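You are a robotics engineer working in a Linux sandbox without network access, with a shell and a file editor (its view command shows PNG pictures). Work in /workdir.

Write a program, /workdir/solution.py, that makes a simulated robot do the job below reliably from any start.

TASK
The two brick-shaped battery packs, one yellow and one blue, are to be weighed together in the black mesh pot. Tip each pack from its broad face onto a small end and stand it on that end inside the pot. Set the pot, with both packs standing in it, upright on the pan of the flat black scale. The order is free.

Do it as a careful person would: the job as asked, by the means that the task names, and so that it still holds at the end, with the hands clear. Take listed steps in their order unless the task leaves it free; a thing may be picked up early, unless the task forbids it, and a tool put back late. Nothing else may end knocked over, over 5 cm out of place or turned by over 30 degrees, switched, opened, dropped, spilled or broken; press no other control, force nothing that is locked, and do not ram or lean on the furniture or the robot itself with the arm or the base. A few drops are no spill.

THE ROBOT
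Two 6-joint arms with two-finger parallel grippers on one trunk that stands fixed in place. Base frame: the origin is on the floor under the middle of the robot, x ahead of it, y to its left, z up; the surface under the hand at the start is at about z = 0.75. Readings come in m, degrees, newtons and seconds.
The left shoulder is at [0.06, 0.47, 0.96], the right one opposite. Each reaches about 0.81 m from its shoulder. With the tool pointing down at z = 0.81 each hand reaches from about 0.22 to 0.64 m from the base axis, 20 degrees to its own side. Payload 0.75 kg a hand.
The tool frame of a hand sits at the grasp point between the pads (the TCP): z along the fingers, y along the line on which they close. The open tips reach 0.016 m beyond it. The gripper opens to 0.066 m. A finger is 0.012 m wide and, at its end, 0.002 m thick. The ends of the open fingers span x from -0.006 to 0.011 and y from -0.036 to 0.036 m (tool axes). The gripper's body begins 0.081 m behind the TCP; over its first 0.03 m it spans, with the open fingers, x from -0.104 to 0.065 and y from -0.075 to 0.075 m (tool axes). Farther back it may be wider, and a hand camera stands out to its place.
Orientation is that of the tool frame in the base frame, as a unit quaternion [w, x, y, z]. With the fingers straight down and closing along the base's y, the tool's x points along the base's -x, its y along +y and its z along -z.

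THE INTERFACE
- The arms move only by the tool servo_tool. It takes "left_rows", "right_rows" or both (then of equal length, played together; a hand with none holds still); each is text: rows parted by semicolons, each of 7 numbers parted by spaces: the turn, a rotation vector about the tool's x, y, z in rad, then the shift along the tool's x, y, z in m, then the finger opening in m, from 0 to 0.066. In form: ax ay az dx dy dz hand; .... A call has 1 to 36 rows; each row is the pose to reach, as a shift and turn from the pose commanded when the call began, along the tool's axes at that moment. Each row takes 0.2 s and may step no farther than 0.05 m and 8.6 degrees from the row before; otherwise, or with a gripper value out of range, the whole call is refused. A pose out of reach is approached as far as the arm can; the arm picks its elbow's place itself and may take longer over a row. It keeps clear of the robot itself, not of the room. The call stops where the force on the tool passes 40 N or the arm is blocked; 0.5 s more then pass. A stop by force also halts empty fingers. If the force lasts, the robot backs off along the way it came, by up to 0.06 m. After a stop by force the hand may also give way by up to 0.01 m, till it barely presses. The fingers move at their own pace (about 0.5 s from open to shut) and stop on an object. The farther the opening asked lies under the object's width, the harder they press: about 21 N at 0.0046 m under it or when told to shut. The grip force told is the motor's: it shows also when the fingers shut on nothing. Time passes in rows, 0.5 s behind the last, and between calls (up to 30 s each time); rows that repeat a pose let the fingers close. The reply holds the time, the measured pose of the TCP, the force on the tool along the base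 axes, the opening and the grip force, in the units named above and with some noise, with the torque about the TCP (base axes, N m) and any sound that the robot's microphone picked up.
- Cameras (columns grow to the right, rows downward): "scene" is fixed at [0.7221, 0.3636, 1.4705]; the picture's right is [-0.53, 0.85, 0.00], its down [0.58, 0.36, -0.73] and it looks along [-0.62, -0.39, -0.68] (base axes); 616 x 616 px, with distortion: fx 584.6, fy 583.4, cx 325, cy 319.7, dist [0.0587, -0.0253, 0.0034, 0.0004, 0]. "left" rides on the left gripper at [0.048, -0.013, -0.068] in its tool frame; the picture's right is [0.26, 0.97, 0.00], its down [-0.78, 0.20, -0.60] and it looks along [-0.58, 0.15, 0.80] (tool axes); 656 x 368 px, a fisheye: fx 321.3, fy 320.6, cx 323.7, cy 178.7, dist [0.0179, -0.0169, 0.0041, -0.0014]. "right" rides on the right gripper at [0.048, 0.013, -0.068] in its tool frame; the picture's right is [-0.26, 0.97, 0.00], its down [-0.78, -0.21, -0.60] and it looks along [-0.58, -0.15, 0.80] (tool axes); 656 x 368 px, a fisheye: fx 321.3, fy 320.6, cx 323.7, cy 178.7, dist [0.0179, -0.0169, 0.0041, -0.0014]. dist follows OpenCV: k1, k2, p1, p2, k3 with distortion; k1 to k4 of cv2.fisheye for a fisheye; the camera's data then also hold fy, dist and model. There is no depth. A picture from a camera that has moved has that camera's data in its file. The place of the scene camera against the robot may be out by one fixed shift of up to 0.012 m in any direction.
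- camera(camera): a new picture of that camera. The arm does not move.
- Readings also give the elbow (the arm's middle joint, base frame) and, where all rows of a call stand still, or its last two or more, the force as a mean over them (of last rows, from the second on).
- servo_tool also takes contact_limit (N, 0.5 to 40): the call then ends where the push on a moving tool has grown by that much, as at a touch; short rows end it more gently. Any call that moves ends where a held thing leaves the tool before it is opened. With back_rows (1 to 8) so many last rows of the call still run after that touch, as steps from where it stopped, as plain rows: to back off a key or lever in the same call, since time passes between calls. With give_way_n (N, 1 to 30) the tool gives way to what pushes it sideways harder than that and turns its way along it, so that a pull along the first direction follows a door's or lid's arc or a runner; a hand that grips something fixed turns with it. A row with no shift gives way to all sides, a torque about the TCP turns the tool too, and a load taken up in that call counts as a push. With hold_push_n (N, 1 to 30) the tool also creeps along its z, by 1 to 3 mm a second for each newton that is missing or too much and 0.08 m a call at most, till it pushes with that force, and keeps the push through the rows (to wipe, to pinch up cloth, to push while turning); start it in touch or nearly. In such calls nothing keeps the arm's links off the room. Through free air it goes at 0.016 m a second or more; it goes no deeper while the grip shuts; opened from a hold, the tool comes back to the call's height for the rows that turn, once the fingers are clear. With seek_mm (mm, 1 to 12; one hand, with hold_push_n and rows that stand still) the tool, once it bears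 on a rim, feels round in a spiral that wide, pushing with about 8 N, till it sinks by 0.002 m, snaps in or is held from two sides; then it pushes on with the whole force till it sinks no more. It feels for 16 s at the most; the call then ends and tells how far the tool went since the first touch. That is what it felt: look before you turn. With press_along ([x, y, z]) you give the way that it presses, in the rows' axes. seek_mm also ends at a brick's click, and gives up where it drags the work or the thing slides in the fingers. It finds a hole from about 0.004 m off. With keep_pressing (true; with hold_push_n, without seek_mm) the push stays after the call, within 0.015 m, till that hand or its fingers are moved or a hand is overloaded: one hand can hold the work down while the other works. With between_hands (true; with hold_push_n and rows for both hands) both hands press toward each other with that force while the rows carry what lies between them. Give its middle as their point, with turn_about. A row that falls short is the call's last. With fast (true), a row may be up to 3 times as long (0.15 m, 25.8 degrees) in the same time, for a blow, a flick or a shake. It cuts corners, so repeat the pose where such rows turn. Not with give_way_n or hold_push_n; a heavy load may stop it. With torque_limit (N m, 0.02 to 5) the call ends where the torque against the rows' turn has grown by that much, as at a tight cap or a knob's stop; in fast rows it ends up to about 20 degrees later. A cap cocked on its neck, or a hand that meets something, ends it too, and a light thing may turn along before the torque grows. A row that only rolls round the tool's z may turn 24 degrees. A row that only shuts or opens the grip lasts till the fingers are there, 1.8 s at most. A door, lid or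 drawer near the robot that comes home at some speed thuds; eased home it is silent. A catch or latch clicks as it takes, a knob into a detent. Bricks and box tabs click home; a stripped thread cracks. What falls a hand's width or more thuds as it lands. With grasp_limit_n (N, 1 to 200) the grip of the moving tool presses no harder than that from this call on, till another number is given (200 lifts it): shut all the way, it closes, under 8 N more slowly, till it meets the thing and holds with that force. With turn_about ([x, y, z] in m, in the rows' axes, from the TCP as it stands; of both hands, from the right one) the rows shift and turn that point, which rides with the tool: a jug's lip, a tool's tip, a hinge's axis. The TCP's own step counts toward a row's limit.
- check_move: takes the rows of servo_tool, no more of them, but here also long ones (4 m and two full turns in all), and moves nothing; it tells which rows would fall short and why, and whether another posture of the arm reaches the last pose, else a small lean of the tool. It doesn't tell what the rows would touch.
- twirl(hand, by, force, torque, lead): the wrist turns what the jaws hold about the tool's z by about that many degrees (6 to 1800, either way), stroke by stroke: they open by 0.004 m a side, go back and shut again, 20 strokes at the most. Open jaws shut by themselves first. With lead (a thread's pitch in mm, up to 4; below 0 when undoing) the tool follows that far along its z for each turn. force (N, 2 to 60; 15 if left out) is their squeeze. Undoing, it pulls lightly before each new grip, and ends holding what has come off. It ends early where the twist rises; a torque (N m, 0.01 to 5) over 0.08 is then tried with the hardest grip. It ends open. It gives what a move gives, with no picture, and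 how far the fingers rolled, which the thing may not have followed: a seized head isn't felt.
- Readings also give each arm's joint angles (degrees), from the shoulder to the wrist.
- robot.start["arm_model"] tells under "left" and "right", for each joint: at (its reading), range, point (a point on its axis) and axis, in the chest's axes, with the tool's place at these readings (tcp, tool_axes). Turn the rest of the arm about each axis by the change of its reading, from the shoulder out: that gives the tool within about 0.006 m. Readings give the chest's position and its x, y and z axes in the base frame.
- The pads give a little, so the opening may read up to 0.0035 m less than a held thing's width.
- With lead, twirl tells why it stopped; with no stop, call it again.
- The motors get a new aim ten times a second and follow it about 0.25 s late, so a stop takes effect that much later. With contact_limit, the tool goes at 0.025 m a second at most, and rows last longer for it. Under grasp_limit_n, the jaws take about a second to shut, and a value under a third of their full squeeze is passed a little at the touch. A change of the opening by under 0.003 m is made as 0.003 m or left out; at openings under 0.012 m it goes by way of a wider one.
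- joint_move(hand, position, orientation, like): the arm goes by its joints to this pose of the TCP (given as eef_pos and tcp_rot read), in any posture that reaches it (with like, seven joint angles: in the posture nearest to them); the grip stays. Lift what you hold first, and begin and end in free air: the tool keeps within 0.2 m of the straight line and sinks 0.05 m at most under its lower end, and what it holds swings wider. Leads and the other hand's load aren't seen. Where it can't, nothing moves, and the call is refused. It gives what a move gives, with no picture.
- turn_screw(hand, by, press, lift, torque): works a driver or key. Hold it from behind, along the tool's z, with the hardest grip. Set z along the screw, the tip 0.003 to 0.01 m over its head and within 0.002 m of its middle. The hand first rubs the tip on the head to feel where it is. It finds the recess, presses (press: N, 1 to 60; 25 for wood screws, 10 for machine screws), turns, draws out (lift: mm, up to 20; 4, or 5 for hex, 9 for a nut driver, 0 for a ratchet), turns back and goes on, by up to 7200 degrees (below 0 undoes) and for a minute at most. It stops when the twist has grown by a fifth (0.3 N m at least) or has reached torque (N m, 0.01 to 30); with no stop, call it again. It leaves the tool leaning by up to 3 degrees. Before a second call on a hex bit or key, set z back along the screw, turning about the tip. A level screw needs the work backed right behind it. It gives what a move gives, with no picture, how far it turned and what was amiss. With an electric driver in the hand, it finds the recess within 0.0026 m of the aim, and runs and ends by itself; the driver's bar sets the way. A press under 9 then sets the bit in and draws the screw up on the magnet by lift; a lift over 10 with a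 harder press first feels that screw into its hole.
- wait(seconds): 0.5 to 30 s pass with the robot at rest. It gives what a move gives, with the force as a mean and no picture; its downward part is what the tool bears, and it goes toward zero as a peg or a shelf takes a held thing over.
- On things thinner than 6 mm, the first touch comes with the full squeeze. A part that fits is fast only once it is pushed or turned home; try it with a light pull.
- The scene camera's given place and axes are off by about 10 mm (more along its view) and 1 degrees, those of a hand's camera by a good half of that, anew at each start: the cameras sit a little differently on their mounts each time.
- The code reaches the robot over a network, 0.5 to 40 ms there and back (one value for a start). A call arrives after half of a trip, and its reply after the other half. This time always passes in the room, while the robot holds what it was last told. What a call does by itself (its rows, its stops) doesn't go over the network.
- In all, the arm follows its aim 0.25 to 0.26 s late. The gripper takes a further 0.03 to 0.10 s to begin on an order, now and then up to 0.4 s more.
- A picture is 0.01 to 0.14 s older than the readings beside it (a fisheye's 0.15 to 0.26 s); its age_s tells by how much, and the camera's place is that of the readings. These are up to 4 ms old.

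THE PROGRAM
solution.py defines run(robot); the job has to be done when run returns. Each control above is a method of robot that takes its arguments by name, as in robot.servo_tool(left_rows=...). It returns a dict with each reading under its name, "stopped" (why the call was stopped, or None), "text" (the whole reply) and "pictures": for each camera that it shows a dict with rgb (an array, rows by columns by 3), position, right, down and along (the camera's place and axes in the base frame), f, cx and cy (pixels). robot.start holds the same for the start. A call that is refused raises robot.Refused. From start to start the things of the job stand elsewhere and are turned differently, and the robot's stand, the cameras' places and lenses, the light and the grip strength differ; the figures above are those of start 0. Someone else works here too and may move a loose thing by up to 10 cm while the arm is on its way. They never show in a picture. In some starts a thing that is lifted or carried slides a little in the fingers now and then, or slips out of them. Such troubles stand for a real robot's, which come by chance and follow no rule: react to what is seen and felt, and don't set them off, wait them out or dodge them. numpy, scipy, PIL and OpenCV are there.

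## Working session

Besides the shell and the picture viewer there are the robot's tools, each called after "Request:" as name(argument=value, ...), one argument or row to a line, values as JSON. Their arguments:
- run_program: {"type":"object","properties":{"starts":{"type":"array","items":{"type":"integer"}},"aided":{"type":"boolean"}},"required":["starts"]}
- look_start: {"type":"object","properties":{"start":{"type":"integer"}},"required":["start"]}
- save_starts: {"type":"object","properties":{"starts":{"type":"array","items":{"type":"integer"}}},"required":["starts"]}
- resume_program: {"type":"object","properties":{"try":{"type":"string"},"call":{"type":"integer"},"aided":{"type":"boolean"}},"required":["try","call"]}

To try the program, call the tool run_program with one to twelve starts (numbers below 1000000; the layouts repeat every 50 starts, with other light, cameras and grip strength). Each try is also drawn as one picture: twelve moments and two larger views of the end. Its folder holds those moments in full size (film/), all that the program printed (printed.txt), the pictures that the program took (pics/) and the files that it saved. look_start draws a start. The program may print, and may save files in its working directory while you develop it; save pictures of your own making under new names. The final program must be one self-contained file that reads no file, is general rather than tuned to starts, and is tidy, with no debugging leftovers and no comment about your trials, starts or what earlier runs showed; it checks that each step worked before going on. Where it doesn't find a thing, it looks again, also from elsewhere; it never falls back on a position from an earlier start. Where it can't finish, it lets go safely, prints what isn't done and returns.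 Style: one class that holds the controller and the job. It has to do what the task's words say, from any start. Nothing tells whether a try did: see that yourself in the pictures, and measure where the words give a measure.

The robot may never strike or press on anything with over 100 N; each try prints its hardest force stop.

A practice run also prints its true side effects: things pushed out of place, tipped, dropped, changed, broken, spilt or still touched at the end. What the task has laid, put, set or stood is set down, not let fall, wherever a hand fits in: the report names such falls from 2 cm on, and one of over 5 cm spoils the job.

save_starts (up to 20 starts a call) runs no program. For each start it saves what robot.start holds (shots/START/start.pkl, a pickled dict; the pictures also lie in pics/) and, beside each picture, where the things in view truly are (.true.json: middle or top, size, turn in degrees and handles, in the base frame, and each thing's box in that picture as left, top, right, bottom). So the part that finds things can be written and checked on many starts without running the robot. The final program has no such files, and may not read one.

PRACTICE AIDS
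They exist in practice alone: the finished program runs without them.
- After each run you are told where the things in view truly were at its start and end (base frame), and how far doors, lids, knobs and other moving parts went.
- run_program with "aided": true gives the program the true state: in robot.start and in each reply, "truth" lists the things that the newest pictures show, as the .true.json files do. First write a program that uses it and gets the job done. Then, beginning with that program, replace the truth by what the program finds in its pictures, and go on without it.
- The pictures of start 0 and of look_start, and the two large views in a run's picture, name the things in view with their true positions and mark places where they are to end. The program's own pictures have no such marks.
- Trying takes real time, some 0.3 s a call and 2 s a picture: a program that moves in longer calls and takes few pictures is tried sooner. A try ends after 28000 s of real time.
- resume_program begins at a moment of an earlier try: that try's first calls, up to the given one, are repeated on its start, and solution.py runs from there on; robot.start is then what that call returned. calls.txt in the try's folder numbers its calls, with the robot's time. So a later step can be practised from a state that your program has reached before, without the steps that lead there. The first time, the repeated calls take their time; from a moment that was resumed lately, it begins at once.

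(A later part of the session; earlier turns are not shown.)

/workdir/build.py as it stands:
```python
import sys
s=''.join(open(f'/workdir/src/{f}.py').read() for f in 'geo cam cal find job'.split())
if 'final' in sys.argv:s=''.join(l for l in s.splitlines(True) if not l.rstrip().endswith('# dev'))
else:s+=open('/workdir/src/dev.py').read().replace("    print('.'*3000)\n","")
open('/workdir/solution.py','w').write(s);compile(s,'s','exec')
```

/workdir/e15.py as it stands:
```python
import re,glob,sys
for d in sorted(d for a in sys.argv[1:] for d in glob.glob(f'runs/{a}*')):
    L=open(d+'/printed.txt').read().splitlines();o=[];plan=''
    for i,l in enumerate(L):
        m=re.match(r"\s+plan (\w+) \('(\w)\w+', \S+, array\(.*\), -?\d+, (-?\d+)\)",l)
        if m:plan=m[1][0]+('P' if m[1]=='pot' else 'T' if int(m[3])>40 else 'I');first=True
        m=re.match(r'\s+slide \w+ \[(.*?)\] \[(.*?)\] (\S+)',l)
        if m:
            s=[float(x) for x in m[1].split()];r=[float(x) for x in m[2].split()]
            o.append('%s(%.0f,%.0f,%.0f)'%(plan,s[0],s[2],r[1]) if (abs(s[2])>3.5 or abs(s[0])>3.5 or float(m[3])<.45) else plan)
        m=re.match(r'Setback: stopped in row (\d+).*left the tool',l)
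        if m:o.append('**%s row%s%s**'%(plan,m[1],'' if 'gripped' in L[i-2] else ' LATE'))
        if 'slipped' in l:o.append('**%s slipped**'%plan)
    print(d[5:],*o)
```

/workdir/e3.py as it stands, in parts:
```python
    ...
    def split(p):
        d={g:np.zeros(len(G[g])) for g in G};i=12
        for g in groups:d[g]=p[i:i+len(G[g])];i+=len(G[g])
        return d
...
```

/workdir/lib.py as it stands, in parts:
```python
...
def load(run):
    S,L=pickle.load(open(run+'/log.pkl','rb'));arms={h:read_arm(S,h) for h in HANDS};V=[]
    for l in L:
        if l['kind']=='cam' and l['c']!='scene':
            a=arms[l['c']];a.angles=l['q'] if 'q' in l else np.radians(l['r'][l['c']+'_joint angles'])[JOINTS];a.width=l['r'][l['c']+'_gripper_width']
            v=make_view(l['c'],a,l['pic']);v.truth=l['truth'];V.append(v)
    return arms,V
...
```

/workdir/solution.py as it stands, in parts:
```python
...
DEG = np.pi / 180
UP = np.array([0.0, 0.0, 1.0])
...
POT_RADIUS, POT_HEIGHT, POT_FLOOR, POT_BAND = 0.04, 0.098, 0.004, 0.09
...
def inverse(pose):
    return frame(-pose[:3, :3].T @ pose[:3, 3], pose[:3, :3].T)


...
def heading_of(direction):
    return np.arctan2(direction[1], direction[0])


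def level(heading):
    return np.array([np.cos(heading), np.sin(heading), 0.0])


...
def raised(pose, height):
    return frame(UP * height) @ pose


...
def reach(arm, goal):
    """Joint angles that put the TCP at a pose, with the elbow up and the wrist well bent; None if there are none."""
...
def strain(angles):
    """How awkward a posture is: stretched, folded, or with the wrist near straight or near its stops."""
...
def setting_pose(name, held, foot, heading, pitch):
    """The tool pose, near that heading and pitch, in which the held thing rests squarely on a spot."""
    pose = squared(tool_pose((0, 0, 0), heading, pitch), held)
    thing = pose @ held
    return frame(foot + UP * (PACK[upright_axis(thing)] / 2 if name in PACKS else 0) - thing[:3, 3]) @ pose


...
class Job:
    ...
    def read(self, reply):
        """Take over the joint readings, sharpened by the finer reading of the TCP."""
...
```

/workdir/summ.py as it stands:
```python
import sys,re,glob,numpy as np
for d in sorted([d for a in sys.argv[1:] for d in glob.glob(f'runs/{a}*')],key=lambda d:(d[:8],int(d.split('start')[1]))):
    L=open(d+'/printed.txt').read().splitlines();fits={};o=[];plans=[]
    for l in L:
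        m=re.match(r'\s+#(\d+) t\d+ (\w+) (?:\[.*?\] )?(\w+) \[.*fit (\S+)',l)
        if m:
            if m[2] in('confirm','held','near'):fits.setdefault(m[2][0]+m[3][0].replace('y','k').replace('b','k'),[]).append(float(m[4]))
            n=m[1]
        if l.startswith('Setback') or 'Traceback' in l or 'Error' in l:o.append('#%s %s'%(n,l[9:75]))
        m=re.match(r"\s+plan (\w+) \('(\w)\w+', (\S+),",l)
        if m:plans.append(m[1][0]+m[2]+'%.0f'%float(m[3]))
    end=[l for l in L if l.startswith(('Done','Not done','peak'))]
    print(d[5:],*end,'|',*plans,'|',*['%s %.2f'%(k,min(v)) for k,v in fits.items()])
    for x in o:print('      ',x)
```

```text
truly, at the end (base frame, m): yellow battery pack middle [0.36, -0.103, 0.807], turned -46.0 degrees; pen pot top [0.37, -0.117, 0.772], turned 36.0 degrees; blue battery pack middle [0.383, -0.13, 0.807], turned -46.0 degrees; pen pot middle [0.37, -0.117, 0.817], turned 36.0 degrees; parts scale pan top [0.368, -0.12, 0.768], turned -90.0 degrees; vented cover middle [0.369, 0.67, 0.796], turned -90.0 degrees; drone frame middle [0.365, 0.687, 0.78], turned -90.0 degrees; parts scale tare button middle [0.264, -0.175, 0.769], slid to -0.0 (shut 0.0, open 0.002); keypad zero key middle [0.573, 0.447, 0.755], slid to -0.0 (shut 0.0, open 0.001); keypad point key middle [0.574, 0.419, 0.755], slid to -0.0 (shut 0.0, open 0.001); right arrow key middle [0.572, 0.481, 0.755], slid to -0.0 (shut 0.0, open 0.001); down arrow key middle [0.571, 0.5, 0.755], slid to -0.0 (shut 0.0, open 0.001); left arrow key middle [0.571, 0.518, 0.755], slid to -0.0 (shut 0.0, open 0.001); keypad enter key middle [0.584, 0.401, 0.756], slid to -0.0 (shut 0.0, open 0.001); right control key middle [0.569, 0.548, 0.755], slid to -0.0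 (shut 0.0, open 0.001); keypad one key middle [0.591, 0.457, 0.756], slid to -0.0 (shut 0.0, open 0.001)
truly, parts that move: throttle dial turns from 0 (shut) to 180 (open) degrees: 0 at the start, 0 to 0 on the way, 0 at the end; parts scale tare button slides from 0 (shut) to 2 (open) mm: -0 at the start, -0 to -0 on the way, -0 at the end; keypad enter key slides from 0 (shut) to 1 (open) mm: -0 at the start, -0 to -0 on the way, -0 at the end; mouse menu button slides from 0 (shut) to 1 (open) mm: -0 at the start, -0 to -0 on the way, -0 at the end; printer door turns from 0 (shut) to 115 (open) degrees: 0 at the start, 0 to 0 on the way, 0 at the end; keypad point key slides from 0 (shut) to 1 (open) mm: -0 at the start, -0 to -0 on the way, -0 at the end; keypad zero key slides from 0 (shut) to 1 (open) mm: -0 at the start, -0 to -0 on the way, -0 at the end; right arrow key slides from 0 (shut) to 1 (open) mm: -0 at the start, -0 to -0 on the way, -0 at the end
                                                                                                                                                                                                                                                                                                                                                                                                                                                                                                                                                                                                                                                                                                                                                                                                                                                                                                                                                                                                                                                                                                                                                                                                                                                                                                                                                                                                                                                                    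                                                                                                                                                                                                                                                                                                                                                                                                                                                                                                                                                                                                                                                                                                                                                                                                                                                                                                                                                                                                                                                                                                                              .

start 97: the program ran to its end; ended at 420 s after 201 calls; force stops 0; side effects: none; picture: runs/034_start97/film.png
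truly, at the start (base frame, m): yellow battery pack middle [0.469, -0.314, 0.76], turned 6.0 degrees; pen pot top [0.322, 0.161, 0.754], turned 161.0 degrees; blue battery pack middle [0.486, 0.348, 0.76], turned 163.0 degrees; pen pot middle [0.322, 0.161, 0.799], turned 161.0 degrees; parts scale pan top [0.418, -0.12, 0.768], turned -90.0 degrees; parts scale tare button middle [0.314, -0.175, 0.769], slid to -0.0 (shut 0.0, open 0.002); parts scale middle [0.4, -0.12, 0.759], turned -90.0 degrees; brushless motor middle [0.549, 0.168, 0.762], turned -70.0 degrees; orange propeller middle [0.573, -0.023, 0.753], turned 13.0 degrees; brushless motor middle [0.562, 0.119, 0.762], turned -25.0 degrees; orange propeller middle [0.555, 0.025, 0.753], turned -62.0 degrees; brushless motor middle [0.599, 0.166, 0.762], turned 60.0 degrees; brushless motor middle [0.581, 0.074, 0.762], turned -170.0 degrees; usb stick middle [0.643, -0.005, 0.754], turned -75.0 degrees; insulating tape middle [0.682, 0.275, 0.759], turned -90.0 degrees; wireless mouse middle [0.664, 0.357, 0.765], turned -87.0 degrees
truly, at the end (base frame, m): yellow battery pack middle [0.402, -0.107, 0.807], turned 178.0 degrees; pen pot top [0.414, -0.122, 0.772], turned 80.0 degrees; blue battery pack middle [0.428, -0.133, 0.807], turned -2.0 degrees; pen pot middle [0.414, -0.122, 0.817], turned 80.0 degrees; parts scale pan top [0.418, -0.12, 0.768], turned -90.0 degrees; vented cover middle [0.419, 0.67, 0.796], turned -90.0 degrees; drone frame middle [0.415, 0.687, 0.78], turned -90.0 degrees; parts scale tare button middle [0.314, -0.175, 0.769], slid to -0.0 (shut 0.0, open 0.002); keypad zero key middle [0.623, 0.447, 0.755], slid to -0.0 (shut 0.0, open 0.001); parts scale middle [0.4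, -0.12, 0.759], turned -90.0 degrees; keypad point key middle [0.624, 0.419, 0.755], slid to -0.0 (shut 0.0, open 0.001); right arrow key middle [0.622, 0.481, 0.755], slid to -0.0 (shut 0.0, open 0.001); down arrow key middle [0.621, 0.5, 0.755], slid to -0.0 (shut 0.0, open 0.001); left arrow key middle [0.621, 0.518, 0.755], slid to -0.0 (shut 0.0, open 0.001); keypad enter key middle [0.634, 0.401, 0.756], slid to -0.0 (shut 0.0, open 0.001); right control key middle [0.619, 0.548, 0.755], slid to -0.0 (shut 0.0, open 0.001)
truly, parts that move: parts scale tare button slides from 0 (shut) to 2 (open) mm: -0 at the start, -0 to -0 on the way, -0 at the end; keypad enter key slides from 0 (shut) to 1 (open) mm: -0 at the start, -0 to -0 on the way, -0 at the end; keypad point key slides from 0 (shut) to 1 (open) mm: -0 at the start, -0 to -0 on the way, -0 at the end; throttle dial turns from 0 (shut) to 180 (open) degrees: 0 at the start, 0 to 0 on the way, 0 at the end; printer door turns from 0 (shut) to 115 (open) degrees: 0 at the start, 0 to 0 on the way, 0 at the end; keypad zero key slides from 0 (shut) to 1 (open) mm: -0 at the start, -0 to -0 on the way, -0 at the end; right arrow key slides from 0 (shut) to 1 (open) mm: -0 at the start, -0 to -0 on the way, -0 at the end; keypad three key slides from 0 (shut) to 1 (open) mm: -0 at the start, -0 to -0 on the way, -0 at the end
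                                                                                                                                                                                                                                                                                                                                                                                                                                                                                                                                                                                                                                                                                                                                                                                                                                                                                                                                                                                                                                                                                                                                                                                                                                                                                                                                                                                                                                                                                                                                                                                                                                                                                                                                                                                                                                                                                                                                                                                                                                                                                                                                                                                                                                                                                                                                                                                                                                                                                                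                                                                                                  .

start 98: the program ran to its end; ended at 455 s after 233 calls; force stops 0; side effects: none; picture: runs/034_start98/film.png
truly, at the start (base frame, m): yellow battery pack middle [0.32, -0.376, 0.76], turned 78.0 degrees; pen pot top [0.398, 0.212, 0.754], turned 116.0 degrees; blue battery pack middle [0.396, 0.314, 0.76], turned -83.0 degrees; pen pot middle [0.398, 0.212, 0.799], turned 116.0 degrees; parts scale pan top [0.368, -0.07, 0.768], turned -90.0 degrees; parts scale tare button middle [0.264, -0.125, 0.769], slid to -0.0 (shut 0.0, open 0.002); parts scale middle [0.35, -0.07, 0.759], turned -90.0 degrees; brushless motor middle [0.498, 0.218, 0.762], turned -70.0 degrees; brushless motor middle [0.512, 0.169, 0.762], turned -25.0 degrees; brushless motor middle [0.549, 0.216, 0.762], turned 60.0 degrees; brushless motor middle [0.531, 0.124, 0.762], turned -170.0 degrees; orange propeller middle [0.505, 0.075, 0.753], turned -62.0 degrees; orange propeller middle [0.523, 0.027, 0.753], turned 13.0 degrees; steel parts dish middle [0.638, 0.15, 0.771], turned -90.0 degrees; usb stick middle [0.593, 0.045, 0.754], turned -75.0 degrees; insulating tape middle [0.632, 0.325, 0.759], turned -90.0 degrees
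truly, at the end (base frame, m): yellow battery pack middle [0.4, -0.084, 0.807], turned 153.0 degrees; pen pot top [0.383, -0.07, 0.772], turned 36.0 degrees; blue battery pack middle [0.365, -0.058, 0.807], turned -27.0 degrees; pen pot middle [0.383, -0.07, 0.817], turned 36.0 degrees; parts scale pan top [0.368, -0.07, 0.768], turned -90.0 degrees; parts scale tare button middle [0.264, -0.125, 0.769], slid to -0.0 (shut 0.0, open 0.002); brushless motor middle [0.498, 0.218, 0.762], turned -70.0 degrees; brushless motor middle [0.549, 0.216, 0.762], turned 60.0 degrees; brushless motor middle [0.512, 0.169, 0.762], turned -25.0 degrees; printer door middle [0.695, -0.572, 0.915], turned to 0.0 degrees (shut 0.0, open 115.0); parts scale middle [0.35, -0.07, 0.759], turned -90.0 degrees; insulating tape middle [0.632, 0.325, 0.759], turned -90.0 degrees; pliers middle [0.583, -0.677, 0.758], turned -22.0 degrees
truly, parts that move: parts scale tare button slides from 0 (shut) to 2 (open) mm: -0 at the start, -0 to -0 on the way, -0 at the end; printer door turns from 0 (shut) to 115 (open) degrees: 0 at the start, 0 to 0 on the way, 0 at the end; throttle dial turns from 0 (shut) to 180 (open) degrees: 0 at the start, 0 to 0 on the way, 0 at the end; alcohol spray trigger turns from 0 (shut) to 20 (open) degrees: -0 at the start, -0 to -0 on the way, -0 at the end; keypad point key slides from 0 (shut) to 1 (open) mm: -0 at the start, -0 to -0 on the way, -0 at the end; keypad enter key slides from 0 (shut) to 1 (open) mm: -0 at the start, -0 to -0 on the way, -0 at the end; keypad zero key slides from 0 (shut) to 1 (open) mm: -0 at the start, -0 to -0 on the way, -0 at the end; keypad three key slides from 0 (shut) to 1 (open) mm: -0 at the start, -0 to -0 on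 the way, -0 at the end
                                                                                                                                                                                                                                                                                                                                                                                                                                                                                                                                                                                                                                                                                                                                                                                                                                                                                                                                                                                                                                                                                                                                                                                                                                                                                                                                                                                                                                                                                                                                                                                                                                                                                                                                                                                                                                                                                                                                                                                                                                                                                                                                                                                                                                                                                                                                                                                                                                                                        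                                                                                                                          .

start 99: the program ran to its end; ended at 433 s after 220 calls; force stops 0; side effects: none; picture: runs/034_start99/film.png
truly, at the start (base frame, m): yellow battery pack middle [0.253, -0.307, 0.76], turned -51.0 degrees; pen pot top [0.329, 0.103, 0.754], turned 130.0 degrees; blue battery pack middle [0.401, 0.38, 0.76], turned 19.0 degrees; pen pot middle [0.329, 0.103, 0.799], turned 130.0 degrees; parts scale pan top [0.368, -0.12, 0.768], turned -90.0 degrees; brushless motor middle [0.498, 0.168, 0.762], turned -70.0 degrees; parts scale middle [0.35, -0.12, 0.759], turned -90.0 degrees; parts scale tare button middle [0.264, -0.175, 0.769], slid to -0.0 (shut 0.0, open 0.002); brushless motor middle [0.512, 0.119, 0.762], turned -25.0 degrees; wireless mouse middle [0.614, 0.357, 0.765], turned -87.0 degrees; insulating tape middle [0.632, 0.275, 0.759], turned -90.0 degrees; keypad enter key middle [0.584, 0.401, 0.756], slid to -0.0 (shut 0.0, open 0.001); mouse menu button middle [0.64, 0.347, 0.767], slid to -0.0 (shut 0.0, open 0.001); keypad point key middle [0.574, 0.42, 0.755], slid to -0.0 (shut 0.0, open 0.001); mouse main button middle [0.639, 0.371, 0.768], slid to -0.0 (shut 0.0, open 0.001); brushless motor middle [0.531, 0.074, 0.762], turned -170.0 degrees
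truly, at the end (base frame, m): yellow battery pack middle [0.355, -0.106, 0.807], turned -161.0 degrees; pen pot top [0.37, -0.118, 0.772], turned 87.0 degrees; blue battery pack middle [0.384, -0.13, 0.807], turned -161.0 degrees; pen pot middle [0.37, -0.118, 0.817], turned 87.0 degrees; parts scale pan top [0.368, -0.12, 0.768], turned -90.0 degrees; vented cover middle [0.369, 0.671, 0.796], turned -90.0 degrees; drone frame middle [0.365, 0.687, 0.78], turned -90.0 degrees; parts scale tare button middle [0.264, -0.175, 0.769], slid to -0.0 (shut 0.0, open 0.002); keypad zero key middle [0.573, 0.447, 0.755], slid to -0.0 (shut 0.0, open 0.001); keypad point key middle [0.574, 0.42, 0.755], slid to -0.0 (shut 0.0, open 0.001); right arrow key middle [0.572, 0.481, 0.755], slid to -0.0 (shut 0.0, open 0.001); keypad one key middle [0.591, 0.457, 0.756], slid to -0.0 (shut 0.0, open 0.001); keypad two key middle [0.591, 0.439, 0.756], slid to -0.0 (shut 0.0, open 0.001); parts scale middle [0.35, -0.12, 0.759], turned -90.0 degrees; keypad four key middle [0.609, 0.458, 0.757], slid to -0.0 (shut 0.0, open 0.001); keypad five key middle [0.609, 0.439, 0.757], slid to -0.0 (shut 0.0, open 0.001)
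truly, parts that move: parts scale tare button slides from 0 (shut) to 2 (open) mm: -0 at the start, -0 to -0 on the way, -0 at the end; keypad enter key slides from 0 (shut) to 1 (open) mm: -0 at the start, -0 to -0 on the way, -0 at the end; mouse menu button slides from 0 (shut) to 1 (open) mm: -0 at the start, -0 to -0 on the way, -0 at the end; keypad point key slides from 0 (shut) to 1 (open) mm: -0 at the start, -0 to -0 on the way, -0 at the end; mouse main button slides from 0 (shut) to 1 (open) mm: -0 at the start, -0 to -0 on the way, -0 at the end; throttle dial turns from 0 (shut) to 180 (open) degrees: 0 at the start, 0 to 0 on the way, 0 at the end; printer door turns from 0 (shut) to 115 (open) degrees: 0 at the start, 0 to 0 on the way, 0 at the end; alcohol spray trigger turns from 0 (shut) to 20 (open) degrees: -0 at the start, -0 to -0 on the way, -0 at the end
                                                                                                                                                                                                                                                                                                                                                                                                                                                                                                                                                                                                                                                                                                                                                                                                                                                                                                                                                                                                                                                                                                                                                                                                                                                                                                                                                                                                                                                                                                                                                                 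                                                                                                                                                                                                                                                                                                                                                                                                                                                                                                                                                                                                                                                                                                                                                                                                                                                                                                                                                                                                                                 .

start 213: the program ran to its end; ended at 422 s after 208 calls; force stops 0; side effects: none; picture: runs/034_start213/film.png
truly, at the start (base frame, m): yellow battery pack middle [0.45, -0.428, 0.76], turned -1.0 degrees; pen pot top [0.358, 0.244, 0.754], turned 161.0 degrees; blue battery pack middle [0.291, 0.343, 0.76], turned 134.0 degrees; pen pot middle [0.358, 0.244, 0.799], turned 161.0 degrees; parts scale pan top [0.368, -0.12, 0.768], turned -90.0 degrees; brushless motor middle [0.498, 0.168, 0.762], turned -70.0 degrees; brushless motor middle [0.549, 0.166, 0.762], turned 60.0 degrees; brushless motor middle [0.512, 0.119, 0.762], turned -25.0 degrees; parts scale middle [0.35, -0.12, 0.759], turned -90.0 degrees; parts scale tare button middle [0.264,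 -0.175, 0.769], slid to -0.0 (shut 0.0, open 0.002); wireless mouse middle [0.614, 0.357, 0.765], turned -87.0 degrees; keypad enter key middle [0.584, 0.401, 0.756], slid to -0.0 (shut 0.0, open 0.001); keypad point key middle [0.574, 0.42, 0.755], slid to -0.0 (shut 0.0, open 0.001); insulating tape middle [0.632, 0.275, 0.759], turned -90.0 degrees; keypad three key middle [0.592, 0.42, 0.756], slid to -0.0 (shut 0.0, open 0.001); keypad zero key middle [0.573, 0.447, 0.755], slid to -0.0 (shut 0.0, open 0.001)
truly, at the end (base frame, m): yellow battery pack middle [0.382, -0.129, 0.807], turned -156.0 degrees; pen pot top [0.367, -0.122, 0.772], turned 104.0 degrees; blue battery pack middle [0.354, -0.11, 0.807], turned 24.0 degrees; pen pot middle [0.367, -0.122, 0.817], turned 104.0 degrees; parts scale pan top [0.368, -0.12, 0.768], turned -90.0 degrees; vented cover middle [0.369, 0.671, 0.796], turned -90.0 degrees; drone frame middle [0.365, 0.687, 0.78], turned -90.0 degrees; parts scale tare button middle [0.264, -0.175, 0.769], slid to -0.0 (shut 0.0, open 0.002); parts scale middle [0.35, -0.12, 0.759], turned -90.0 degrees; brushless motor middle [0.498, 0.168, 0.762], turned -70.0 degrees; brushless motor middle [0.549, 0.166, 0.762], turned 60.0 degrees
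truly, parts that move: parts scale tare button slides from 0 (shut) to 2 (open) mm: -0 at the start, -0 to -0 on the way, -0 at the end; keypad enter key slides from 0 (shut) to 1 (open) mm: -0 at the start, -0 to -0 on the way, -0 at the end; keypad point key slides from 0 (shut) to 1 (open) mm: -0 at the start, -0 to -0 on the way, -0 at the end; keypad three key slides from 0 (shut) to 1 (open) mm: -0 at the start, -0 to -0 on the way, -0 at the end; keypad zero key slides from 0 (shut) to 1 (open) mm: -0 at the start, -0 to -0 on the way, -0 at the end; mouse menu button slides from 0 (shut) to 1 (open) mm: -0 at the start, -0 to -0 on the way, -0 at the end; throttle dial turns from 0 (shut) to 180 (open) degrees: 0 at the start, 0 to 0 on the way, 0 at the end; printer door turns from 0 (shut) to 115 (open) degrees: 0 at the start, 0 to 0 on the way, 0 at the end
                                                                                                                                                                                                                                                                                                                                                                                                                                                                                                                                                                                                                                                                                                                                                                                                                                                                                                                                                                                                                                                                                                                                                                                                                                                                                                                                                                                                                                                                                                                                                                             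                                                                                                                                                                                                                                                                                                                                                                                                                                                                                                                                                                                                                                                                                                                                                                                                                                                                                                                                                                                                                     .

start 214: the program ran to its end; ended at 936 s after 444 calls; force stops 0; side effects: none; picture: runs/034_start214/film.png
truly, at the start (base frame, m): yellow battery pack middle [0.298, -0.255, 0.76], turned 57.0 degrees; pen pot top [0.456, 0.163, 0.754], turned 89.0 degrees; blue battery pack middle [0.276, 0.231, 0.76], turned -160.0 degrees; pen pot middle [0.456, 0.163, 0.799], turned 89.0 degrees; parts scale pan top [0.418, -0.07, 0.768], turned -90.0 degrees; brushless motor middle [0.549, 0.218, 0.762], turned -70.0 degrees; parts scale tare button middle [0.314, -0.125, 0.769], slid to -0.0 (shut 0.0, open 0.002); brushless motor middle [0.562, 0.169, 0.762], turned -25.0 degrees; brushless motor middle [0.599, 0.216, 0.762], turned 60.0 degrees; parts scale middle [0.4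, -0.07, 0.759], turned -90.0 degrees; brushless motor middle [0.581, 0.124, 0.762], turned -170.0 degrees; wireless mouse middle [0.664, 0.407, 0.765], turned -87.0 degrees; insulating tape middle [0.682, 0.325, 0.759], turned -90.0 degrees; keypad enter key middle [0.634, 0.451, 0.756], slid to -0.0 (shut 0.0, open 0.001); orange propeller middle [0.555, 0.075, 0.753], turned -62.0 degrees; keypad point key middle [0.624, 0.469, 0.755], slid to -0.0 (shut 0.0, open 0.001)
truly, at the end (base frame, m): yellow battery pack middle [0.434, -0.089, 0.807], turned 172.0 degrees; pen pot top [0.424, -0.072, 0.772], turned 44.0 degrees; blue battery pack middle [0.412, -0.06, 0.807], turned -8.0 degrees; pen pot middle [0.424, -0.072, 0.817], turned 44.0 degrees; parts scale pan top [0.418, -0.07, 0.768], turned -90.0 degrees; vented cover middle [0.419, 0.72, 0.796], turned -90.0 degrees; drone frame middle [0.415, 0.737, 0.78], turned -90.0 degrees; parts scale tare button middle [0.314, -0.125, 0.769], slid to -0.0 (shut 0.0, open 0.002); brushless motor middle [0.549, 0.218, 0.762], turned -70.0 degrees; brushless motor middle [0.562, 0.169, 0.762], turned -25.0 degrees
truly, parts that move: parts scale tare button slides from 0 (shut) to 2 (open) mm: -0 at the start, -0 to -0 on the way, -0 at the end; keypad enter key slides from 0 (shut) to 1 (open) mm: -0 at the start, -0 to -0 on the way, -0 at the end; keypad point key slides from 0 (shut) to 1 (open) mm: -0 at the start, -0 to -0 on the way, -0 at the end; printer door turns from 0 (shut) to 115 (open) degrees: 0 at the start, 0 to 0 on the way, 0 at the end; throttle dial turns from 0 (shut) to 180 (open) degrees: 0 at the start, 0 to 0 on the way, 0 at the end; keypad zero key slides from 0 (shut) to 1 (open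) mm: -0 at the start, -0 to -0 on the way, -0 at the end; keypad plus key slides from 0 (shut) to 1 (open) mm: -0 at the start, -0 to -0 on the way, -0 at the end; mouse menu button slides from 0 (shut) to 1 (open) mm: -0 at the start, -0 to -0 on the way, -0 at the end
                                                                                                                                                                                                                                                                                                                                                                                                                                                                                                                                                                                                                                                                                                                                                                                                                                                                                                                                                                                                                                                                                                                                                                                                                                                                                                                                                                                                                                                                                                                                                                                                                                                                                                                                                                                                                                                                                                                                                                                                                                                                                                                                                                                                                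                                                                                                                                                                                                                                                                                                                                                                                  .
```

```bash
cd /workdir && python build.py final && md5sum solution.py final_v2.py; python summ.py 034; python e15.py 034; grep -v "^ *$" runs/034_start214/printed.txt | grep -v "home\|set 0\|nominal\|depth\|slide\|text os" | sed -n '8,110p' | cut -c1-150
```

```text
a5076f764c5597e735def88c793762fa  solution.py
a5076f764c5597e735def88c793762fa  final_v2.py
034_start90 Done. peak MB 374 | pr0 bl2 br0 yr7 yr6 yr0 | cp 0.52 hp 0.58 cs 0.37 ck 0.54 hk 0.57
034_start91 Done. peak MB 371 | pl2 pr1 bl3 br1 yr1 yr0 | cp 0.20 hp 0.57 cs 0.55 ck 0.61 hk 0.61
       #89 the pot isn't where it was
034_start92 Done. peak MB 366 | pr1 bl4 br1 yr1 yr0 | cp 0.56 hp 0.55 cs 0.62 ck 0.54 hk 0.60
034_start93 Done. peak MB 384 | pr5 pl2 pr0 bl2 br0 yr1 yr0 | cp 0.47 hp 0.65 cs 0.61 ck 0.53 hk 0.55
034_start94 Done. peak MB 367 | pl2 bl3 bl3 br1 yr1 yr0 | cp 0.52 hp 0.45 cs 0.57 ck 0.58 hk 0.60
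       #111 stopped in row 6 (left hand): the held thing left the tool; the co
034_start95 Done. peak MB 369 | pr1 bl2 br0 bl8 bl6 br0 yr2 yr0 | cp 0.59 hp 0.52 cs 0.46 ck 0.28 hk 0.58
       #133 stopped in row 8 (right hand): the held thing left the tool; the c
034_start96 Done. peak MB 369 | pr1 bl2 br0 br0 br0 yr2 yr0 yr0 | cp 0.56 hp 0.56 cs 0.43 ck 0.55 hk 0.59
       #130 stopped in row 5 (right hand): the held thing left the tool; the c
       #145 stopped in row 6 (right hand): the held thing left the tool; the c
       #207 stopped in row 5 (right hand): the held thing left the tool; the c
034_start97 Done. peak MB 382 | pr5 pl2 pl5 pl2 bl3 br1 yr1 yr0 | cp 0.33 hp 0.52 cs 0.55 ck 0.59 hk 0.62
       #88 the pot has been moved
034_start98 Done. peak MB 370 | pl2 bl3 bl3 br1 yr2 yr2 yr0 yr0 | cp 0.49 hp 0.49 cs 0.57 ck 0.21 hk 0.60
       #106 the blue has been moved
       #160 stopped in row 8 (right hand): the held thing left the tool; the c
       #193 stopped in row 7 (right hand): the held thing left the tool; the c
034_start99 Done. peak MB 371 | pr2 pr0 bl3 br0 yr3 yr0 | cp 0.29 hp 0.57 cs 0.50 ck 0.55 hk 0.58
034_start213 Done. peak MB 368 | pl3 pl3 bl2 br0 yr1 yr1 | cp 0.16 hp 0.49 cs 0.65 ck 0.60 hk 0.61
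       #87 the pot isn't where it was
034_start214 Done. peak MB 368 | pl3 bl4 br3 yr2 yr1 yr3 yr5 yr4 yr7 yr6 yr3 yr7 yr6 yr11 yr10 yr15 yr14 yr15 yr14 yr17 yr16 yr19 yr18 yr16 yr14 yr19 yr18 | cp 0.52 hp 0.41 cs 0.48 ck 0.60 hk 0.57
       #185 a pose is out of reach
       #206 a pose is out of reach
       #228 a pose is out of reach
       #248 a pose is out of reach
       #267 a pose is out of reach
       #287 a pose is out of reach
       #308 a pose is out of reach
       #328 a pose is out of reach
       #348 a pose is out of reach
       #369 a pose is out of reach
       #389 a pose is out of reach
       #408 a pose is out of reach
034_start213 pP pP bT bT bI bI yT yT yI yI
034_start214 pP(-3,-0,-0) pP(-9,10,4) bT bT bI bI yT yT yI yI yI yI yI yI yI yI yI yI yI yI yI yI yI yI yI yI yI yI yI yI yI yI yI yI
034_start90 pP(-6,1,-2) pP bT bT bI bI yI yI yI yI
034_start91 pP pP bT bT bI bI yT yT yI yI
034_start92 pP(-6,1,1) pP bT bT bI bI yT yT yI yI
034_start93 pP(-4,0,0) pP pP pP bT bT bI bI yT yT yI yI
034_start94 pP(-4,2,1) pP **bT row6** bT(3,-4,-5) bT bI(-2,4,1) bI yT yT yI yI
034_start95 pP(-4,0,-1) pP bT bT **bI row8** bI bI bI bI yT yT yI yI
034_start96 pP(-5,1,-0) pP bT bT(5,4,-0) **bI row5** **bI row6** bI bI(-2,4,-0) yT yT **yI row5** yI yI
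034_start97 pP(-4,0,-1) pP bT bT bI bI yT yT yI yI
034_start98 pP pP bT bT bI bI **yT row8** yT yT **yI row7** yI yI
034_start99 pP pP pP pP bT bT bI bI yT yT yI yI
  #84 t136 found yellow [ 304 -251  760] up 2 fit 0.73 err [6.1 3.2 0.6] tilt 0
front 0.274 0.29368574613164045
   plan pot ('left', 2.73, array([ 0.42, -0.07,  0.77]), 340, 30)
  #87 t170 confirm pot [458 168 750] up 2 fit 0.65 err [2.4 5.7 0.7] tilt 0
  #89 t173 confirm pot [458 168 751] up 2 fit 0.52 err [2.2 5.5 1.4] tilt 0
  #89 t173 find [0.4] pot [525 141 752] up 2 fit 0.40 err [ 69.8 -21.5   2.4] tilt 0
   gripped 0.0043
      TRUE 93 pen [458 166 838] moved [ 2  3 39] tilt 4
  #93 t180 held pot [459 168 790] up 2 fit 0.41 err [0.8 3.5 1.4] tilt 4
      TRUE 95 pen [424 -71 839] moved [ -34 -237    1] tilt 4
  #95 t186 held pot [431 -65 784] up 2 fit 0.42 err [10.6  4.  -5.5] tilt 4
      TRUE 105 pen [424 -75 817] moved [  0  -4 -22] tilt 0
  #105 t209 confirm pot [428 -69 769] up 2 fit 0.69 err [4.1 5.7 1. ] tilt 0
  #105 t209 confirm scale [404 -66 768] up 2 fit 0.48 err [4.4 3.2 0. ] tilt 0
  #107 t213 confirm pot [428 -70 768] up 2 fit 0.69 err [4.8 5.  0.7] tilt 0
  #107 t213 confirm scale [403 -62 769] up 2 fit 0.72 err [3.9 7.4 1.4] tilt 0
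   plan blue ('left', 4.28, array([0.32, 0.07, 0.75]), 200, 60)
  #110 t223 confirm blue [277 234 759] up 2 fit 0.76 err [ 1.4  3.8 -0.3] tilt 0
  #112 t225 confirm blue [277 234 759] up 2 fit 0.73 err [ 1.1  3.7 -0.8] tilt 0
   gripped 0.025
      TRUE 118 blue [278 232 800] moved [ 2  1 40] tilt 1
  #118 t234 held blue [279 235 800] up 2 fit 0.65 err [1.2 3.7 0.5] tilt 1
      TRUE 121 blue [320  66 809] moved [  42 -166    9] tilt 87
  #121 t245 held blue [321  69 808] up 0 fit 0.70 err [ 1.7  3.2 -0.5] tilt 87
      TRUE 130 blue [320  66 785] moved [  0   0 -24] tilt 90
  #130 t261 confirm blue [325  68 788] up 0 fit 0.75 err [5.5 2.9 3.8] tilt 90
   plan blue ('right', 3.23, array([ 0.42, -0.06,  0.77]), -43, -15)
  #134 t276 confirm pot [430 -69 767] up 2 fit 0.68 err [ 6.2  5.1 -0.5] tilt 0
  #134 t276 confirm blue [322  68 786] up 0 fit 0.60 err [2.6 2.6 1.3] tilt 90
  #134 t276 find [0.6  0.33 0.28] blue [322  68 786] up 0 fit 0.60 err [2.7 2.6 1.1] tilt 90
  #136 t283 confirm blue [323  70 788] up 0 fit 0.70 err [3.6 4.3 4. ] tilt 90
   gripped 0.0191
      TRUE 140 blue [321  66 828] moved [ 1  0 43] tilt 91
  #140 t290 held blue [324  70 828] up 0 fit 0.64 err [3.3 4.6 0.7] tilt 91
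      TRUE 142 blue [ 367 -138  920] moved [  46 -204   92] tilt 89
  #142 t296 held blue [ 371 -132  919] up 0 fit 0.78 err [ 4.9  5.2 -0.8] tilt 89
  #142 t296 confirm pot [428 -69 768] up 2 fit 0.67 err [4.4 5.5 0.1] tilt 0
      TRUE 145 blue [411 -63 909] moved [ 44  75 -11] tilt 90
  #145 t301 confirm pot [427 -68 769] up 2 fit 0.62 err [3.9 6.  1.9] tilt 0
      TRUE 155 blue [411 -62 807] moved [   0    1 -102] tilt 90
  #155 t320 confirm pot [426 -69 769] up 2 fit 0.73 err [4.8 5.9 1.1] tilt 0
  #155 t320 confirm blue [416 -56 807] up 0 fit 0.70 err [5.3 5.5 0. ] tilt 90
   plan yellow ('right', 1.83, array([ 0.39, -0.22,  0.75]), 120, 68)
  #157 t327 confirm yellow [ 303 -251  758] up 2 fit 0.78 err [ 5.7  3.6 -1.2] tilt 0
  #159 t330 confirm yellow [ 303 -251  759] up 2 fit 0.77 err [ 5.5  3.3 -0.2] tilt 0
   gripped 0.025
      TRUE 164 yellow [ 298 -254  803] moved [ 0  1 43] tilt 0
  #164 t337 held yellow [ 303 -251  802] up 2 fit 0.66 err [ 5.8  2.6 -0.9] tilt 0
      TRUE 166 yellow [ 385 -223  812] moved [87 31  9] tilt 90
  #166 t346 held yellow [ 390 -216  811] up 0 fit 0.64 err [ 5.1  6.2 -0.5] tilt 90
      TRUE 174 yellow [ 386 -224  785] moved [  1  -1 -27] tilt 90
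  #174 t362 confirm yellow [ 392 -220  785] up 0 fit 0.67 err [6.5 3.6 0.9] tilt 90
   plan yellow ('right', 1.33, array([ 0.44, -0.08,  0.77]), 130, -15)
  #176 t369 confirm yellow [ 392 -220  782] up 0 fit 0.70 err [ 6.8  3.3 -2.2] tilt 90
  #178 t372 confirm yellow [ 391 -220  787] up 0 fit 0.66 err [5.2 3.9 2.6] tilt 90
   gripped 0.0191
      TRUE 183 yellow [ 386 -223  826] moved [ 0  1 41] tilt 90
  #183 t380 held yellow [ 391 -219  825] up 0 fit 0.68 err [ 5.3  3.8 -0.5] tilt 90
      TRUE 185 yellow [ 363 -120  925] moved [-23 103  99] tilt 92
  #185 t387 held yellow [ 368 -117  925] up 0 fit 0.58 err [5.9 2.7 0.6] tilt 92
  #185 t387 confirm pot [427 -70 768] up 2 fit 0.60 err [5.4 4.7 0.4] tilt 0
  #185 t387 find [0.4] pot [594  69 754] up 2 fit 0.40 err [172.1 144.7 -13. ] tilt 0
Setback: a pose is out of reach
      TRUE 195 yellow [ 387 -224  785] moved [  24 -104 -140] tilt 90
  #195 t409 confirm yellow [ 392 -220  783] up 0 fit 0.74 err [ 5.7  3.7 -1.3] tilt 90
   plan yellow ('right', 3.28, array([ 0.44, -0.08,  0.77]), 130, -15)
  #197 t412 confirm yellow [ 393 -220  782] up 0 fit 0.71 err [ 6.3  3.3 -2.3] tilt 90
  #199 t415 confirm yellow [ 391 -219  787] up 0 fit 0.65 err [4.7 4.  2.2] tilt 90
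   gripped 0.0189
      TRUE 204 yellow [ 387 -223  828] moved [ 0  1 43] tilt 90
  #204 t423 held yellow [ 392 -218  826] up 0 fit 0.69 err [ 5.3  4.2 -1. ] tilt 90
      TRUE 206 yellow [ 364 -121  925] moved [-23 102  97] tilt 92
  #206 t430 held yellow [ 369 -116  924] up 0 fit 0.58 err [ 5.5  4.4 -0.7] tilt 92
  #206 t430 confirm pot [427 -69 767] up 2 fit 0.62 err [ 5.9  5.4 -0.4] tilt 0
  #206 t430 find [0.39] pot [595  67 754] up 2 fit 0.39 err [173.5 142.5 -13. ] tilt 0
Setback: a pose is out of reach
      TRUE 216 yellow [ 387 -224  785] moved [  23 -103 -140] tilt 90
  #216 t452 confirm yellow [ 392 -220  784] up 0 fit 0.73 err [ 6.   3.7 -0.8] tilt 90
   plan yellow ('right', 5.32, array([ 0.44, -0.08,  0.77]), 130, -15)
   plan yellow ('right', 4.04, array([ 0.39, -0.22,  0.75]), 40, -15)
  #218 t455 confirm yellow [ 393 -220  783] up 0 fit 0.70 err [ 6.8  3.8 -1.8] tilt 90
  #220 t459 confirm yellow [ 392 -219  787] up 0 fit 0.67 err [5.5 4.3 2.4] tilt 90
   gripped 0.0189
      TRUE 226 yellow [ 388 -223  827] moved [ 1  1 42] tilt 90
  #226 t467 held yellow [ 393 -219  825] up 0 fit 0.67 err [ 5.   3.3 -1. ] tilt 90
      TRUE 228 yellow [ 364 -121  924] moved [-24 102  97] tilt 92
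  #228 t475 held yellow [ 369 -117  924] up 0 fit 0.59 err [5.5 3.8 0.4] tilt 92
  #228 t475 confirm pot [427 -70 768] up 2 fit 0.62 err [5.1 4.9 0.6] tilt 0
  #228 t475 find [0.4] pot [594  69 754] up 2 fit 0.40 err [172.9 144.1 -13. ] tilt 0
Setback: a pose is out of reach
      TRUE 238 yellow [ 388 -224  785] moved [  24 -103 -139] tilt 90
  #238 t497 confirm yellow [ 394 -220  784] up 0 fit 0.74 err [ 6.1  4.  -0.9] tilt 90
   plan yellow ('right', 7.28, array([ 0.44, -0.08,  0.77]), 130, -15)
   plan yellow ('right', 6.04, array([ 0.39, -0.22,  0.75]), 40, -15)
  #240 t500 confirm yellow [ 394 -219  783] up 0 fit 0.70 err [ 6.7  4.1 -2. ] tilt 90
  #242 t503 confirm yellow [ 393 -219  787] up 0 fit 0.68 err [5.5 4.8 2.3] tilt 90
   gripped 0.0189
      TRUE 246 yellow [ 389 -222  826] moved [ 1  2 41] tilt 89
  #246 t510 held yellow [ 394 -218  825] up 0 fit 0.67 err [ 5.1  3.6 -0.6] tilt 89
      TRUE 248 yellow [ 364 -120  924] moved [-25 102  98] tilt 91
  #248 t518 held yellow [ 369 -117  925] up 0 fit 0.59 err [5.  2.7 1.3] tilt 91
  #248 t518 confirm pot [427 -70 768] up 2 fit 0.61 err [5.2 5.  0.3] tilt 0
  #248 t518 find [0.41] pot [593  69 754] up 2 fit 0.41 err [172.  144.8 -13.1] tilt 0
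```

```bash
cd /workdir && cat lib.py | head -40; cat > e21.py <<'EOF'
import pickle,sys,numpy as np
exec(open('solution.py').read())
np.set_printoptions(precision=2, suppress=True, linewidth=200)
arms,views,things,moves,clutter=pickle.load(open('runs/034_start214/job.pkl','rb'))
arm=arms['right'];print(np.degrees(arm.limits).T,np.degrees(arm.offsets))
pot=[t for t in things if t[1]=='pot' and t[4]==[185] and t[0]=='confirm'][0][2]
blue=[t for t in things if t[1]=='blue' and t[4]==[155]][0][2]
v=[v for v in views if v.n==185][0]
held=inverse(v.tool)@[t for t in things if t[0]=='held' and t[4]==[185]][0][2]
print('at',np.degrees(v.angles+arm.offsets))
h0=heading_of(blue[:3,3]-pot[:3,3]);print(h0/DEG)
for sk in (-12,0,12):
  h=h0+sk*DEG
  pose=setting_pose('yellow',held,pot[:3,3]-level(h)*.0175+UP*POT_FLOOR,h,-15*DEG)
  for r in (0,.045,.102,.112):
    a=reach(arm,raised(pose,r));print(sk,r,None if a is None else np.degrees(a),strain(a))
EOF
python e21.py; grep -n -B12 -A3 "out of reach" runs/030_start64/printed.txt | cut -c1-150
```

```text
import pickle,sys,time,glob,os
for f in os.environ.get('PARTS','geo cam cal find').split(): exec(open(f'/workdir/src/{f}.py').read())
np.set_printoptions(precision=2,suppress=True,linewidth=200)
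def load(run):
    S,L=pickle.load(open(run+'/log.pkl','rb'));arms={h:read_arm(S,h) for h in HANDS};V=[]
    for l in L:
        if l['kind']=='cam' and l['c']!='scene':
            a=arms[l['c']];a.angles=l['q'] if 'q' in l else np.radians(l['r'][l['c']+'_joint angles'])[JOINTS];a.width=l['r'][l['c']+'_gripper_width']
            v=make_view(l['c'],a,l['pic']);v.truth=l['truth'];V.append(v)
    return arms,V
def truth(V,name):
    for v in V:
        for t in v.truth or []:
            if t['name']==name and 'centre' in t:return t

def draw(v,pose,outline,col=(255,0,0),zoom=2,size=200):
    u=project(v,carry(pose,outline)).reshape(-1,2);c=(u.min(0)+u.max(0))/2;zoom=min(6,size*.8/np.ptp(u,axis=0).max());M=np.array([[zoom,0,size/2-c[0]*zoom],[0,zoom,size/2-c[1]*zoom]])
    im=cv2.warpAffine(np.uint8((v.rgb/255)**.7*255),M,(size,size),flags=cv2.INTER_CUBIC)
    for p in u:cv2.circle(im,np.int32(np.round(M@[*p,1])).tolist(),1,col,-1)
    return im
def grid(ims,cols,out='m.png'):
    ims=ims+[ims[0]*0]*(-len(ims)%cols);cv2.imwrite(out,np.vstack([np.hstack(ims[k:k+cols]) for k in range(0,len(ims),cols)])[...,::-1])

def revive(V):
    for v in V:v.layers=colour_layers(v.rgb);v.slopes={};v.clear=clear_mask(v)
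    return V
FULL={'pot':'pen pot','scale':'parts scale','blue':'blue battery pack','yellow':'yellow battery pack'}
def true_pose(v,name):
    for t in v.truth or []:
        if t['name']==FULL[name] and 'centre' in t:
            c=np.array(t['centre'])
            if name=='pot':return frame(c-UP*.049)
            if name=='scale':return frame(c+UP*.009,turn(UP*(t['yaw']+90)*DEG))
            if t['tilt']<10:return frame(c,turn(UP*t['yaw']*DEG))
            return frame(c)@RESTS[0]
def upgrade(arms):
    for a in arms.values():
        if not hasattr(a,'shift'):a.shift=np.zeros(3);a.scaled=np.r_[a.scaled,0,0,0]
    return arms
def drawpack(v,pose,size=186):
[[-175. -104.    2. -175. -105. -175.]
 [ 175.   70.  178.  175.  126.  175.]] [ 0.23 -0.19  0.08  1.19 -2.19  5.4 ]
at [ 55.43  27.83  69.4  -13.21  88.92 -73.8 ]
129.0798064529329
-12 0 [ 51.3   52.45  48.1  -13.06  87.95 -64.69] 0.45687262077603175
-12 0.045 [ 51.3   50.61  42.95 -13.09  94.76 -66.27] 0.7777999703586036
-12 0.102 None inf
-12 0.112 None inf
0 0 [ 51.78  50.09  52.64 -14.57  83.14 -75.15] 0.24446621090513873
0 0.045 [ 51.78  47.92  48.04 -14.47  89.69 -76.85] 0.4602809039684575
0 0.102 [ 51.78  47.71  37.53 -14.7  100.07 -79.56] 1.207079971428952
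0 0.112 None inf
12 0 [ 52.09  47.74  57.12 -15.65  78.11 -85.7 ] 0.09923070118155508
12 0.045 [ 52.09  45.3   52.93 -15.37  84.5  -87.49] 0.23299836609213248
12 0.102 [ 52.09  44.32  43.83 -15.34  94.23 -90.15] 0.7169123973750192
12 0.112 [ 52.09  44.5   41.59 -15.39  96.22 -90.7 ] 0.8770729148979874
10-   plan pot ('left', 2.73, array([ 0.42, -0.07,  0.77]), 340, 30)
11-      TRUE 87 pen [420 214 799] moved [-36  51   0] tilt 0
12-  #87 t176 confirm pot [466 157 749] up 2 fit 0.34 err [ 46.8 -56.2  -1. ] tilt 0
13-  #87 t176 find [0.71] pot [421 219 751] up 2 fit 0.71 err [1.3 5.7 1.5] tilt 0
14-  #89 t179 confirm pot [420 218 751] up 2 fit 0.70 err [0.7 4.7 1.9] tilt 0
15-   home [ 0.9  0.3 -1.5] [ 0.  -0.  -0.2]
16-   gripped 0.0044
17-      TRUE 93 pen [422 215 835] moved [ 2  1 36] tilt 1
18-  #93 t186 nominal pot [420 219 787] up 2 fit 0.00 err [-1.5  4.9  1.9] tilt 1
19-   slide pot [-1.87 -0.31  2.23] [-1.05 -0.58  0.2 ] 0.67 [0.51]
20-  #93 t186 held pot [422 222 787] up 2 fit 0.67 err [0.8 6.4 1.6] tilt 1
21-   depth 0.0225
22:Setback: a pose is out of reach
23-   home [-0.5  0.2  0.5] [-0.1 -0.  -0.1]
24-   set 0.002 [ 0.26 -0.47  0.98] 0.0044
25-   set 0.005 [-0.14  0.13  1.15] 0.0044
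```

```bash
cd /workdir && cat > e22.py <<'EOF'
import re,glob,numpy as np
np.set_printoptions(precision=1,suppress=True,linewidth=200)
R=[]
for d in sorted(glob.glob('runs/0[23]*')):
    if int(d[5:8])<20:continue
    L=open(d+'/printed.txt').read().splitlines()
    for i,l in enumerate(L):
        if l.startswith('   home'):
            E=[np.array(x.split(),float) for x in re.findall(r'\[(.*?)\]',l)][:-1]
            if E:R.append((d[5:],'grasp' if 'gripped' in L[i+1] else 'other',E))
for kind in ('grasp','other'):
    S=[r for r in R if r[1]==kind];z=np.array([r[2][0][2] for r in S]);zl=np.array([min(e[2] for e in r[2]) for r in S])
    print(kind,len(S),np.percentile(z,[0,.2,1,5,50,95,99,100]),np.percentile(zl,[0,.2,1,5]))
    for r in sorted(S,key=lambda r:min(e[2] for e in r[2]))[:6]:print('  ',r[0],*r[2])
EOF
python e22.py; grep -h "^Setback" runs/02[6-9]*/printed.txt runs/03*/printed.txt | sed 's/row [0-9]*//; s/left hand\|right hand//' | cut -c1-70 | sort | uniq -c | sort -rn; sed -n 1,200p sim.py | head -70
```

```text
     23 Setback: stopped in  (): the held thing left the tool; the commanded p
     13 Setback: a pose is out of reach
     11 Setback: the pot isn't where it was
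      6 Setback: the pot has been moved
      3 Setback: the yellow is not to be seen
      2 Setback: the blue has been moved
      1 Setback: the yellow hangs badly in the fingers
      1 Setback: the blue hangs badly in the fingers
      1 Setback: stopped in  (): the force on the tool passed its limit at 47 
"""kinematic dry run of the planner on true layouts"""
import os,sys,json,io,contextlib
os.environ['PARTS']='geo cam cal find job'
exec(open('lib.py').read())
class L:
    def thing(*a):pass
    def view(*a):pass
    def held(*a):pass
    views=[SimpleNamespace()]
LOG=L()
def layout(k):
    T={}
    for f in glob.glob(f'shots/{k}/pics/*.true.json'):
        d=json.load(open(f))
        for t in (d if isinstance(d,list) else d.get('things')):
            if 'centre' in t:T[t['name'],tuple(t['centre'])]=t
    return list(T.values())
class Dry(Job):
    def __init__(s,k,move=None):
        start=pickle.load(open(f'shots/{k}/start.pkl','rb'))
        Job.__init__(s,SimpleNamespace(start=start));s.rows=0;s.plans=[];s.true={}
        for t in layout(k):
            c=np.array(t['centre']);n=t['name'];R=turn(UP*t.get('yaw',0)*DEG)
            if n=='pen pot':s.true['pot']=frame(c-UP*.049)
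            elif n=='parts scale':s.true['scale']=frame(c+UP*.009,turn(UP*(t['yaw']+90)*DEG))
            elif n.endswith('battery pack') and n.split()[0] in PACKS:s.true[n.split()[0]]=frame(c,R)
            elif 'size' in t and len(t['size'])==3 and c[0]>.2:
                s.clutter[patch_under(carry(frame(c,R),np.array(list(itertools.product((-.5,.5),(-.5,.5),(0,))))*t['size']),0)]=1
        s.clutter[:int(.18/CELL)]=1;s.clutter[int(1.42/CELL):]=1
        s.front=s.true['scale'][0,3]-.125 if 'scale' in s.true else .22
        if move:move(s)
    def survey(s):
        s.surveyed=True;s.end=ground_end(s.true['scale']);s.things={n:SimpleNamespace(pose=p,fit=1,views=[]) for n,p in s.true.items()}
        for h,a in s.arms.items():a.angles=reach(a,survey_pose(h,*OUTER[-1]));a.aim=a.angles.copy()
    def follow(s,paths,rest=False,**k):
        for h,p in paths.items():
            a=s.arms[h];a.angles=np.array(p[-1]);a.aim=a.angles.copy();s.rows+=len(p)
    def grip(s,h,o):
        a=s.arms[h];a.opening=o;a.width=o if o>0 else s.cur.grasp.width
    def look(s,h):return SimpleNamespace(tool=s.where(h),hand=h,pose=s.where(h)@s.arms[h].mount)
    def look_from(s,h,p):s.use(h);s.travel(h,p);return s.look(h)
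    def fit_in_place(s,n,v):return SimpleNamespace(pose=s.things[n].pose,fit=1)
    def pick(s,p):
        s.cur=p;s.plans.append('%s:%s%s %.1f'%(p.name,p.hand[0],'T' if p.tipping else 'I' if p.goal.in_pot else '',p.cost)+('(%d,%d)'%tuple(p.goal.foot[:2]*1000) if not p.goal.in_pot else ''));Job.pick(s,p)
hiding=lambda v,t:v
def refit_held(name,view,held):return held,1
if __name__=='__main__':
  for k in (map(int,sys.argv[1:]) if len(sys.argv)>1 else range(30)):
    t=time.time();j=Dry(k);o=io.StringIO()
    if len(j.true)<4:print(k,'missing',set(['pot','scale','blue','yellow'])-set(j.true));continue
    with contextlib.redirect_stdout(o):j.run()
    print(k,'OK ' if all(j.is_in_pot(n) for n in PACKS) else 'BAD',' | '.join(j.plans),j.rows,'%.0fs'%(time.time()-t),[l for l in o.getvalue().splitlines() if 'Setback' in l or 'leeway' in l or 'not done' in l.lower()],flush=True)Traceback (most recent call last):
  File "/workdir/e22.py", line 6, in <module>
    L=open(d+'/printed.txt').read().splitlines()
      ~~~~^^^^^^^^^^^^^^^^^^
FileNotFoundError: [Errno 2] No such file or directory: 'runs/028_start30/printed.txt'
```

```bash
cd /workdir && sed -i "s#glob.glob('runs/0\[23\]\*')):#x[:-12] for x in glob.glob('runs/0[23]*/printed.txt')):#" e22.py && python e22.py
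```

```text
grasp 492 [-4.3 -4.3 -3.5 -2.8 -0.8  2.5  4.4  5.4] [-4.3 -4.3 -3.5 -2.8]
   024_start79 [ 0.9 -1.2 -4.3] [ 0.2 -0.1  1.2]
   030_start84 [ 0.5 -1.8 -4.3] [-0.4  0.5  0.8]
   030_start84 [ 0.4 -1.5 -4.1] [ 0.1 -1.  -0.3]
   024_start79 [-0.  -1.5 -3.7] [-0.3  0.   0.5]
   031_start156 [-0.2 -1.  -3.6] [0.1 0.3 0.4]
   030_start87 [-1.4 -1.1 -3.5] [-1.2 -0.4 -0.4]
other 932 [-18.7  -6.   -3.5  -2.3  -0.1   2.9   4.7   6.8] [-18.7  -6.   -4.2  -2.4]
   022_start57 [ -7.3   4.3 -18.7] [ 5.   2.2 18.4] [4.  0.1 4.8] [ 2.4 -0.7  2.2]
   034_start98 [-3.6  1.3 -6.2] [-4.2 -0.3 -5.8] [-2.2 -1.8 -4.2] [-1.5 -1.5 -3.7]
   034_start214 [-1.3 -0.8 -6. ] [0.2 0.5 0. ]
   022_start57 [-0.3 -1.8 -5.9] [-0.4 -1.7 -2.6] [-0.5 -1.4 -0.3]
   030_start85 [-0.9  1.9 -4.8] [-0.2 -0.5  1.2]
   023_start14 [-0.7 -0.4 -4.7] [0.4 0.1 3.9] [-0.3 -1.2 -2.4] [ 0.2 -1.7 -1.7]
```

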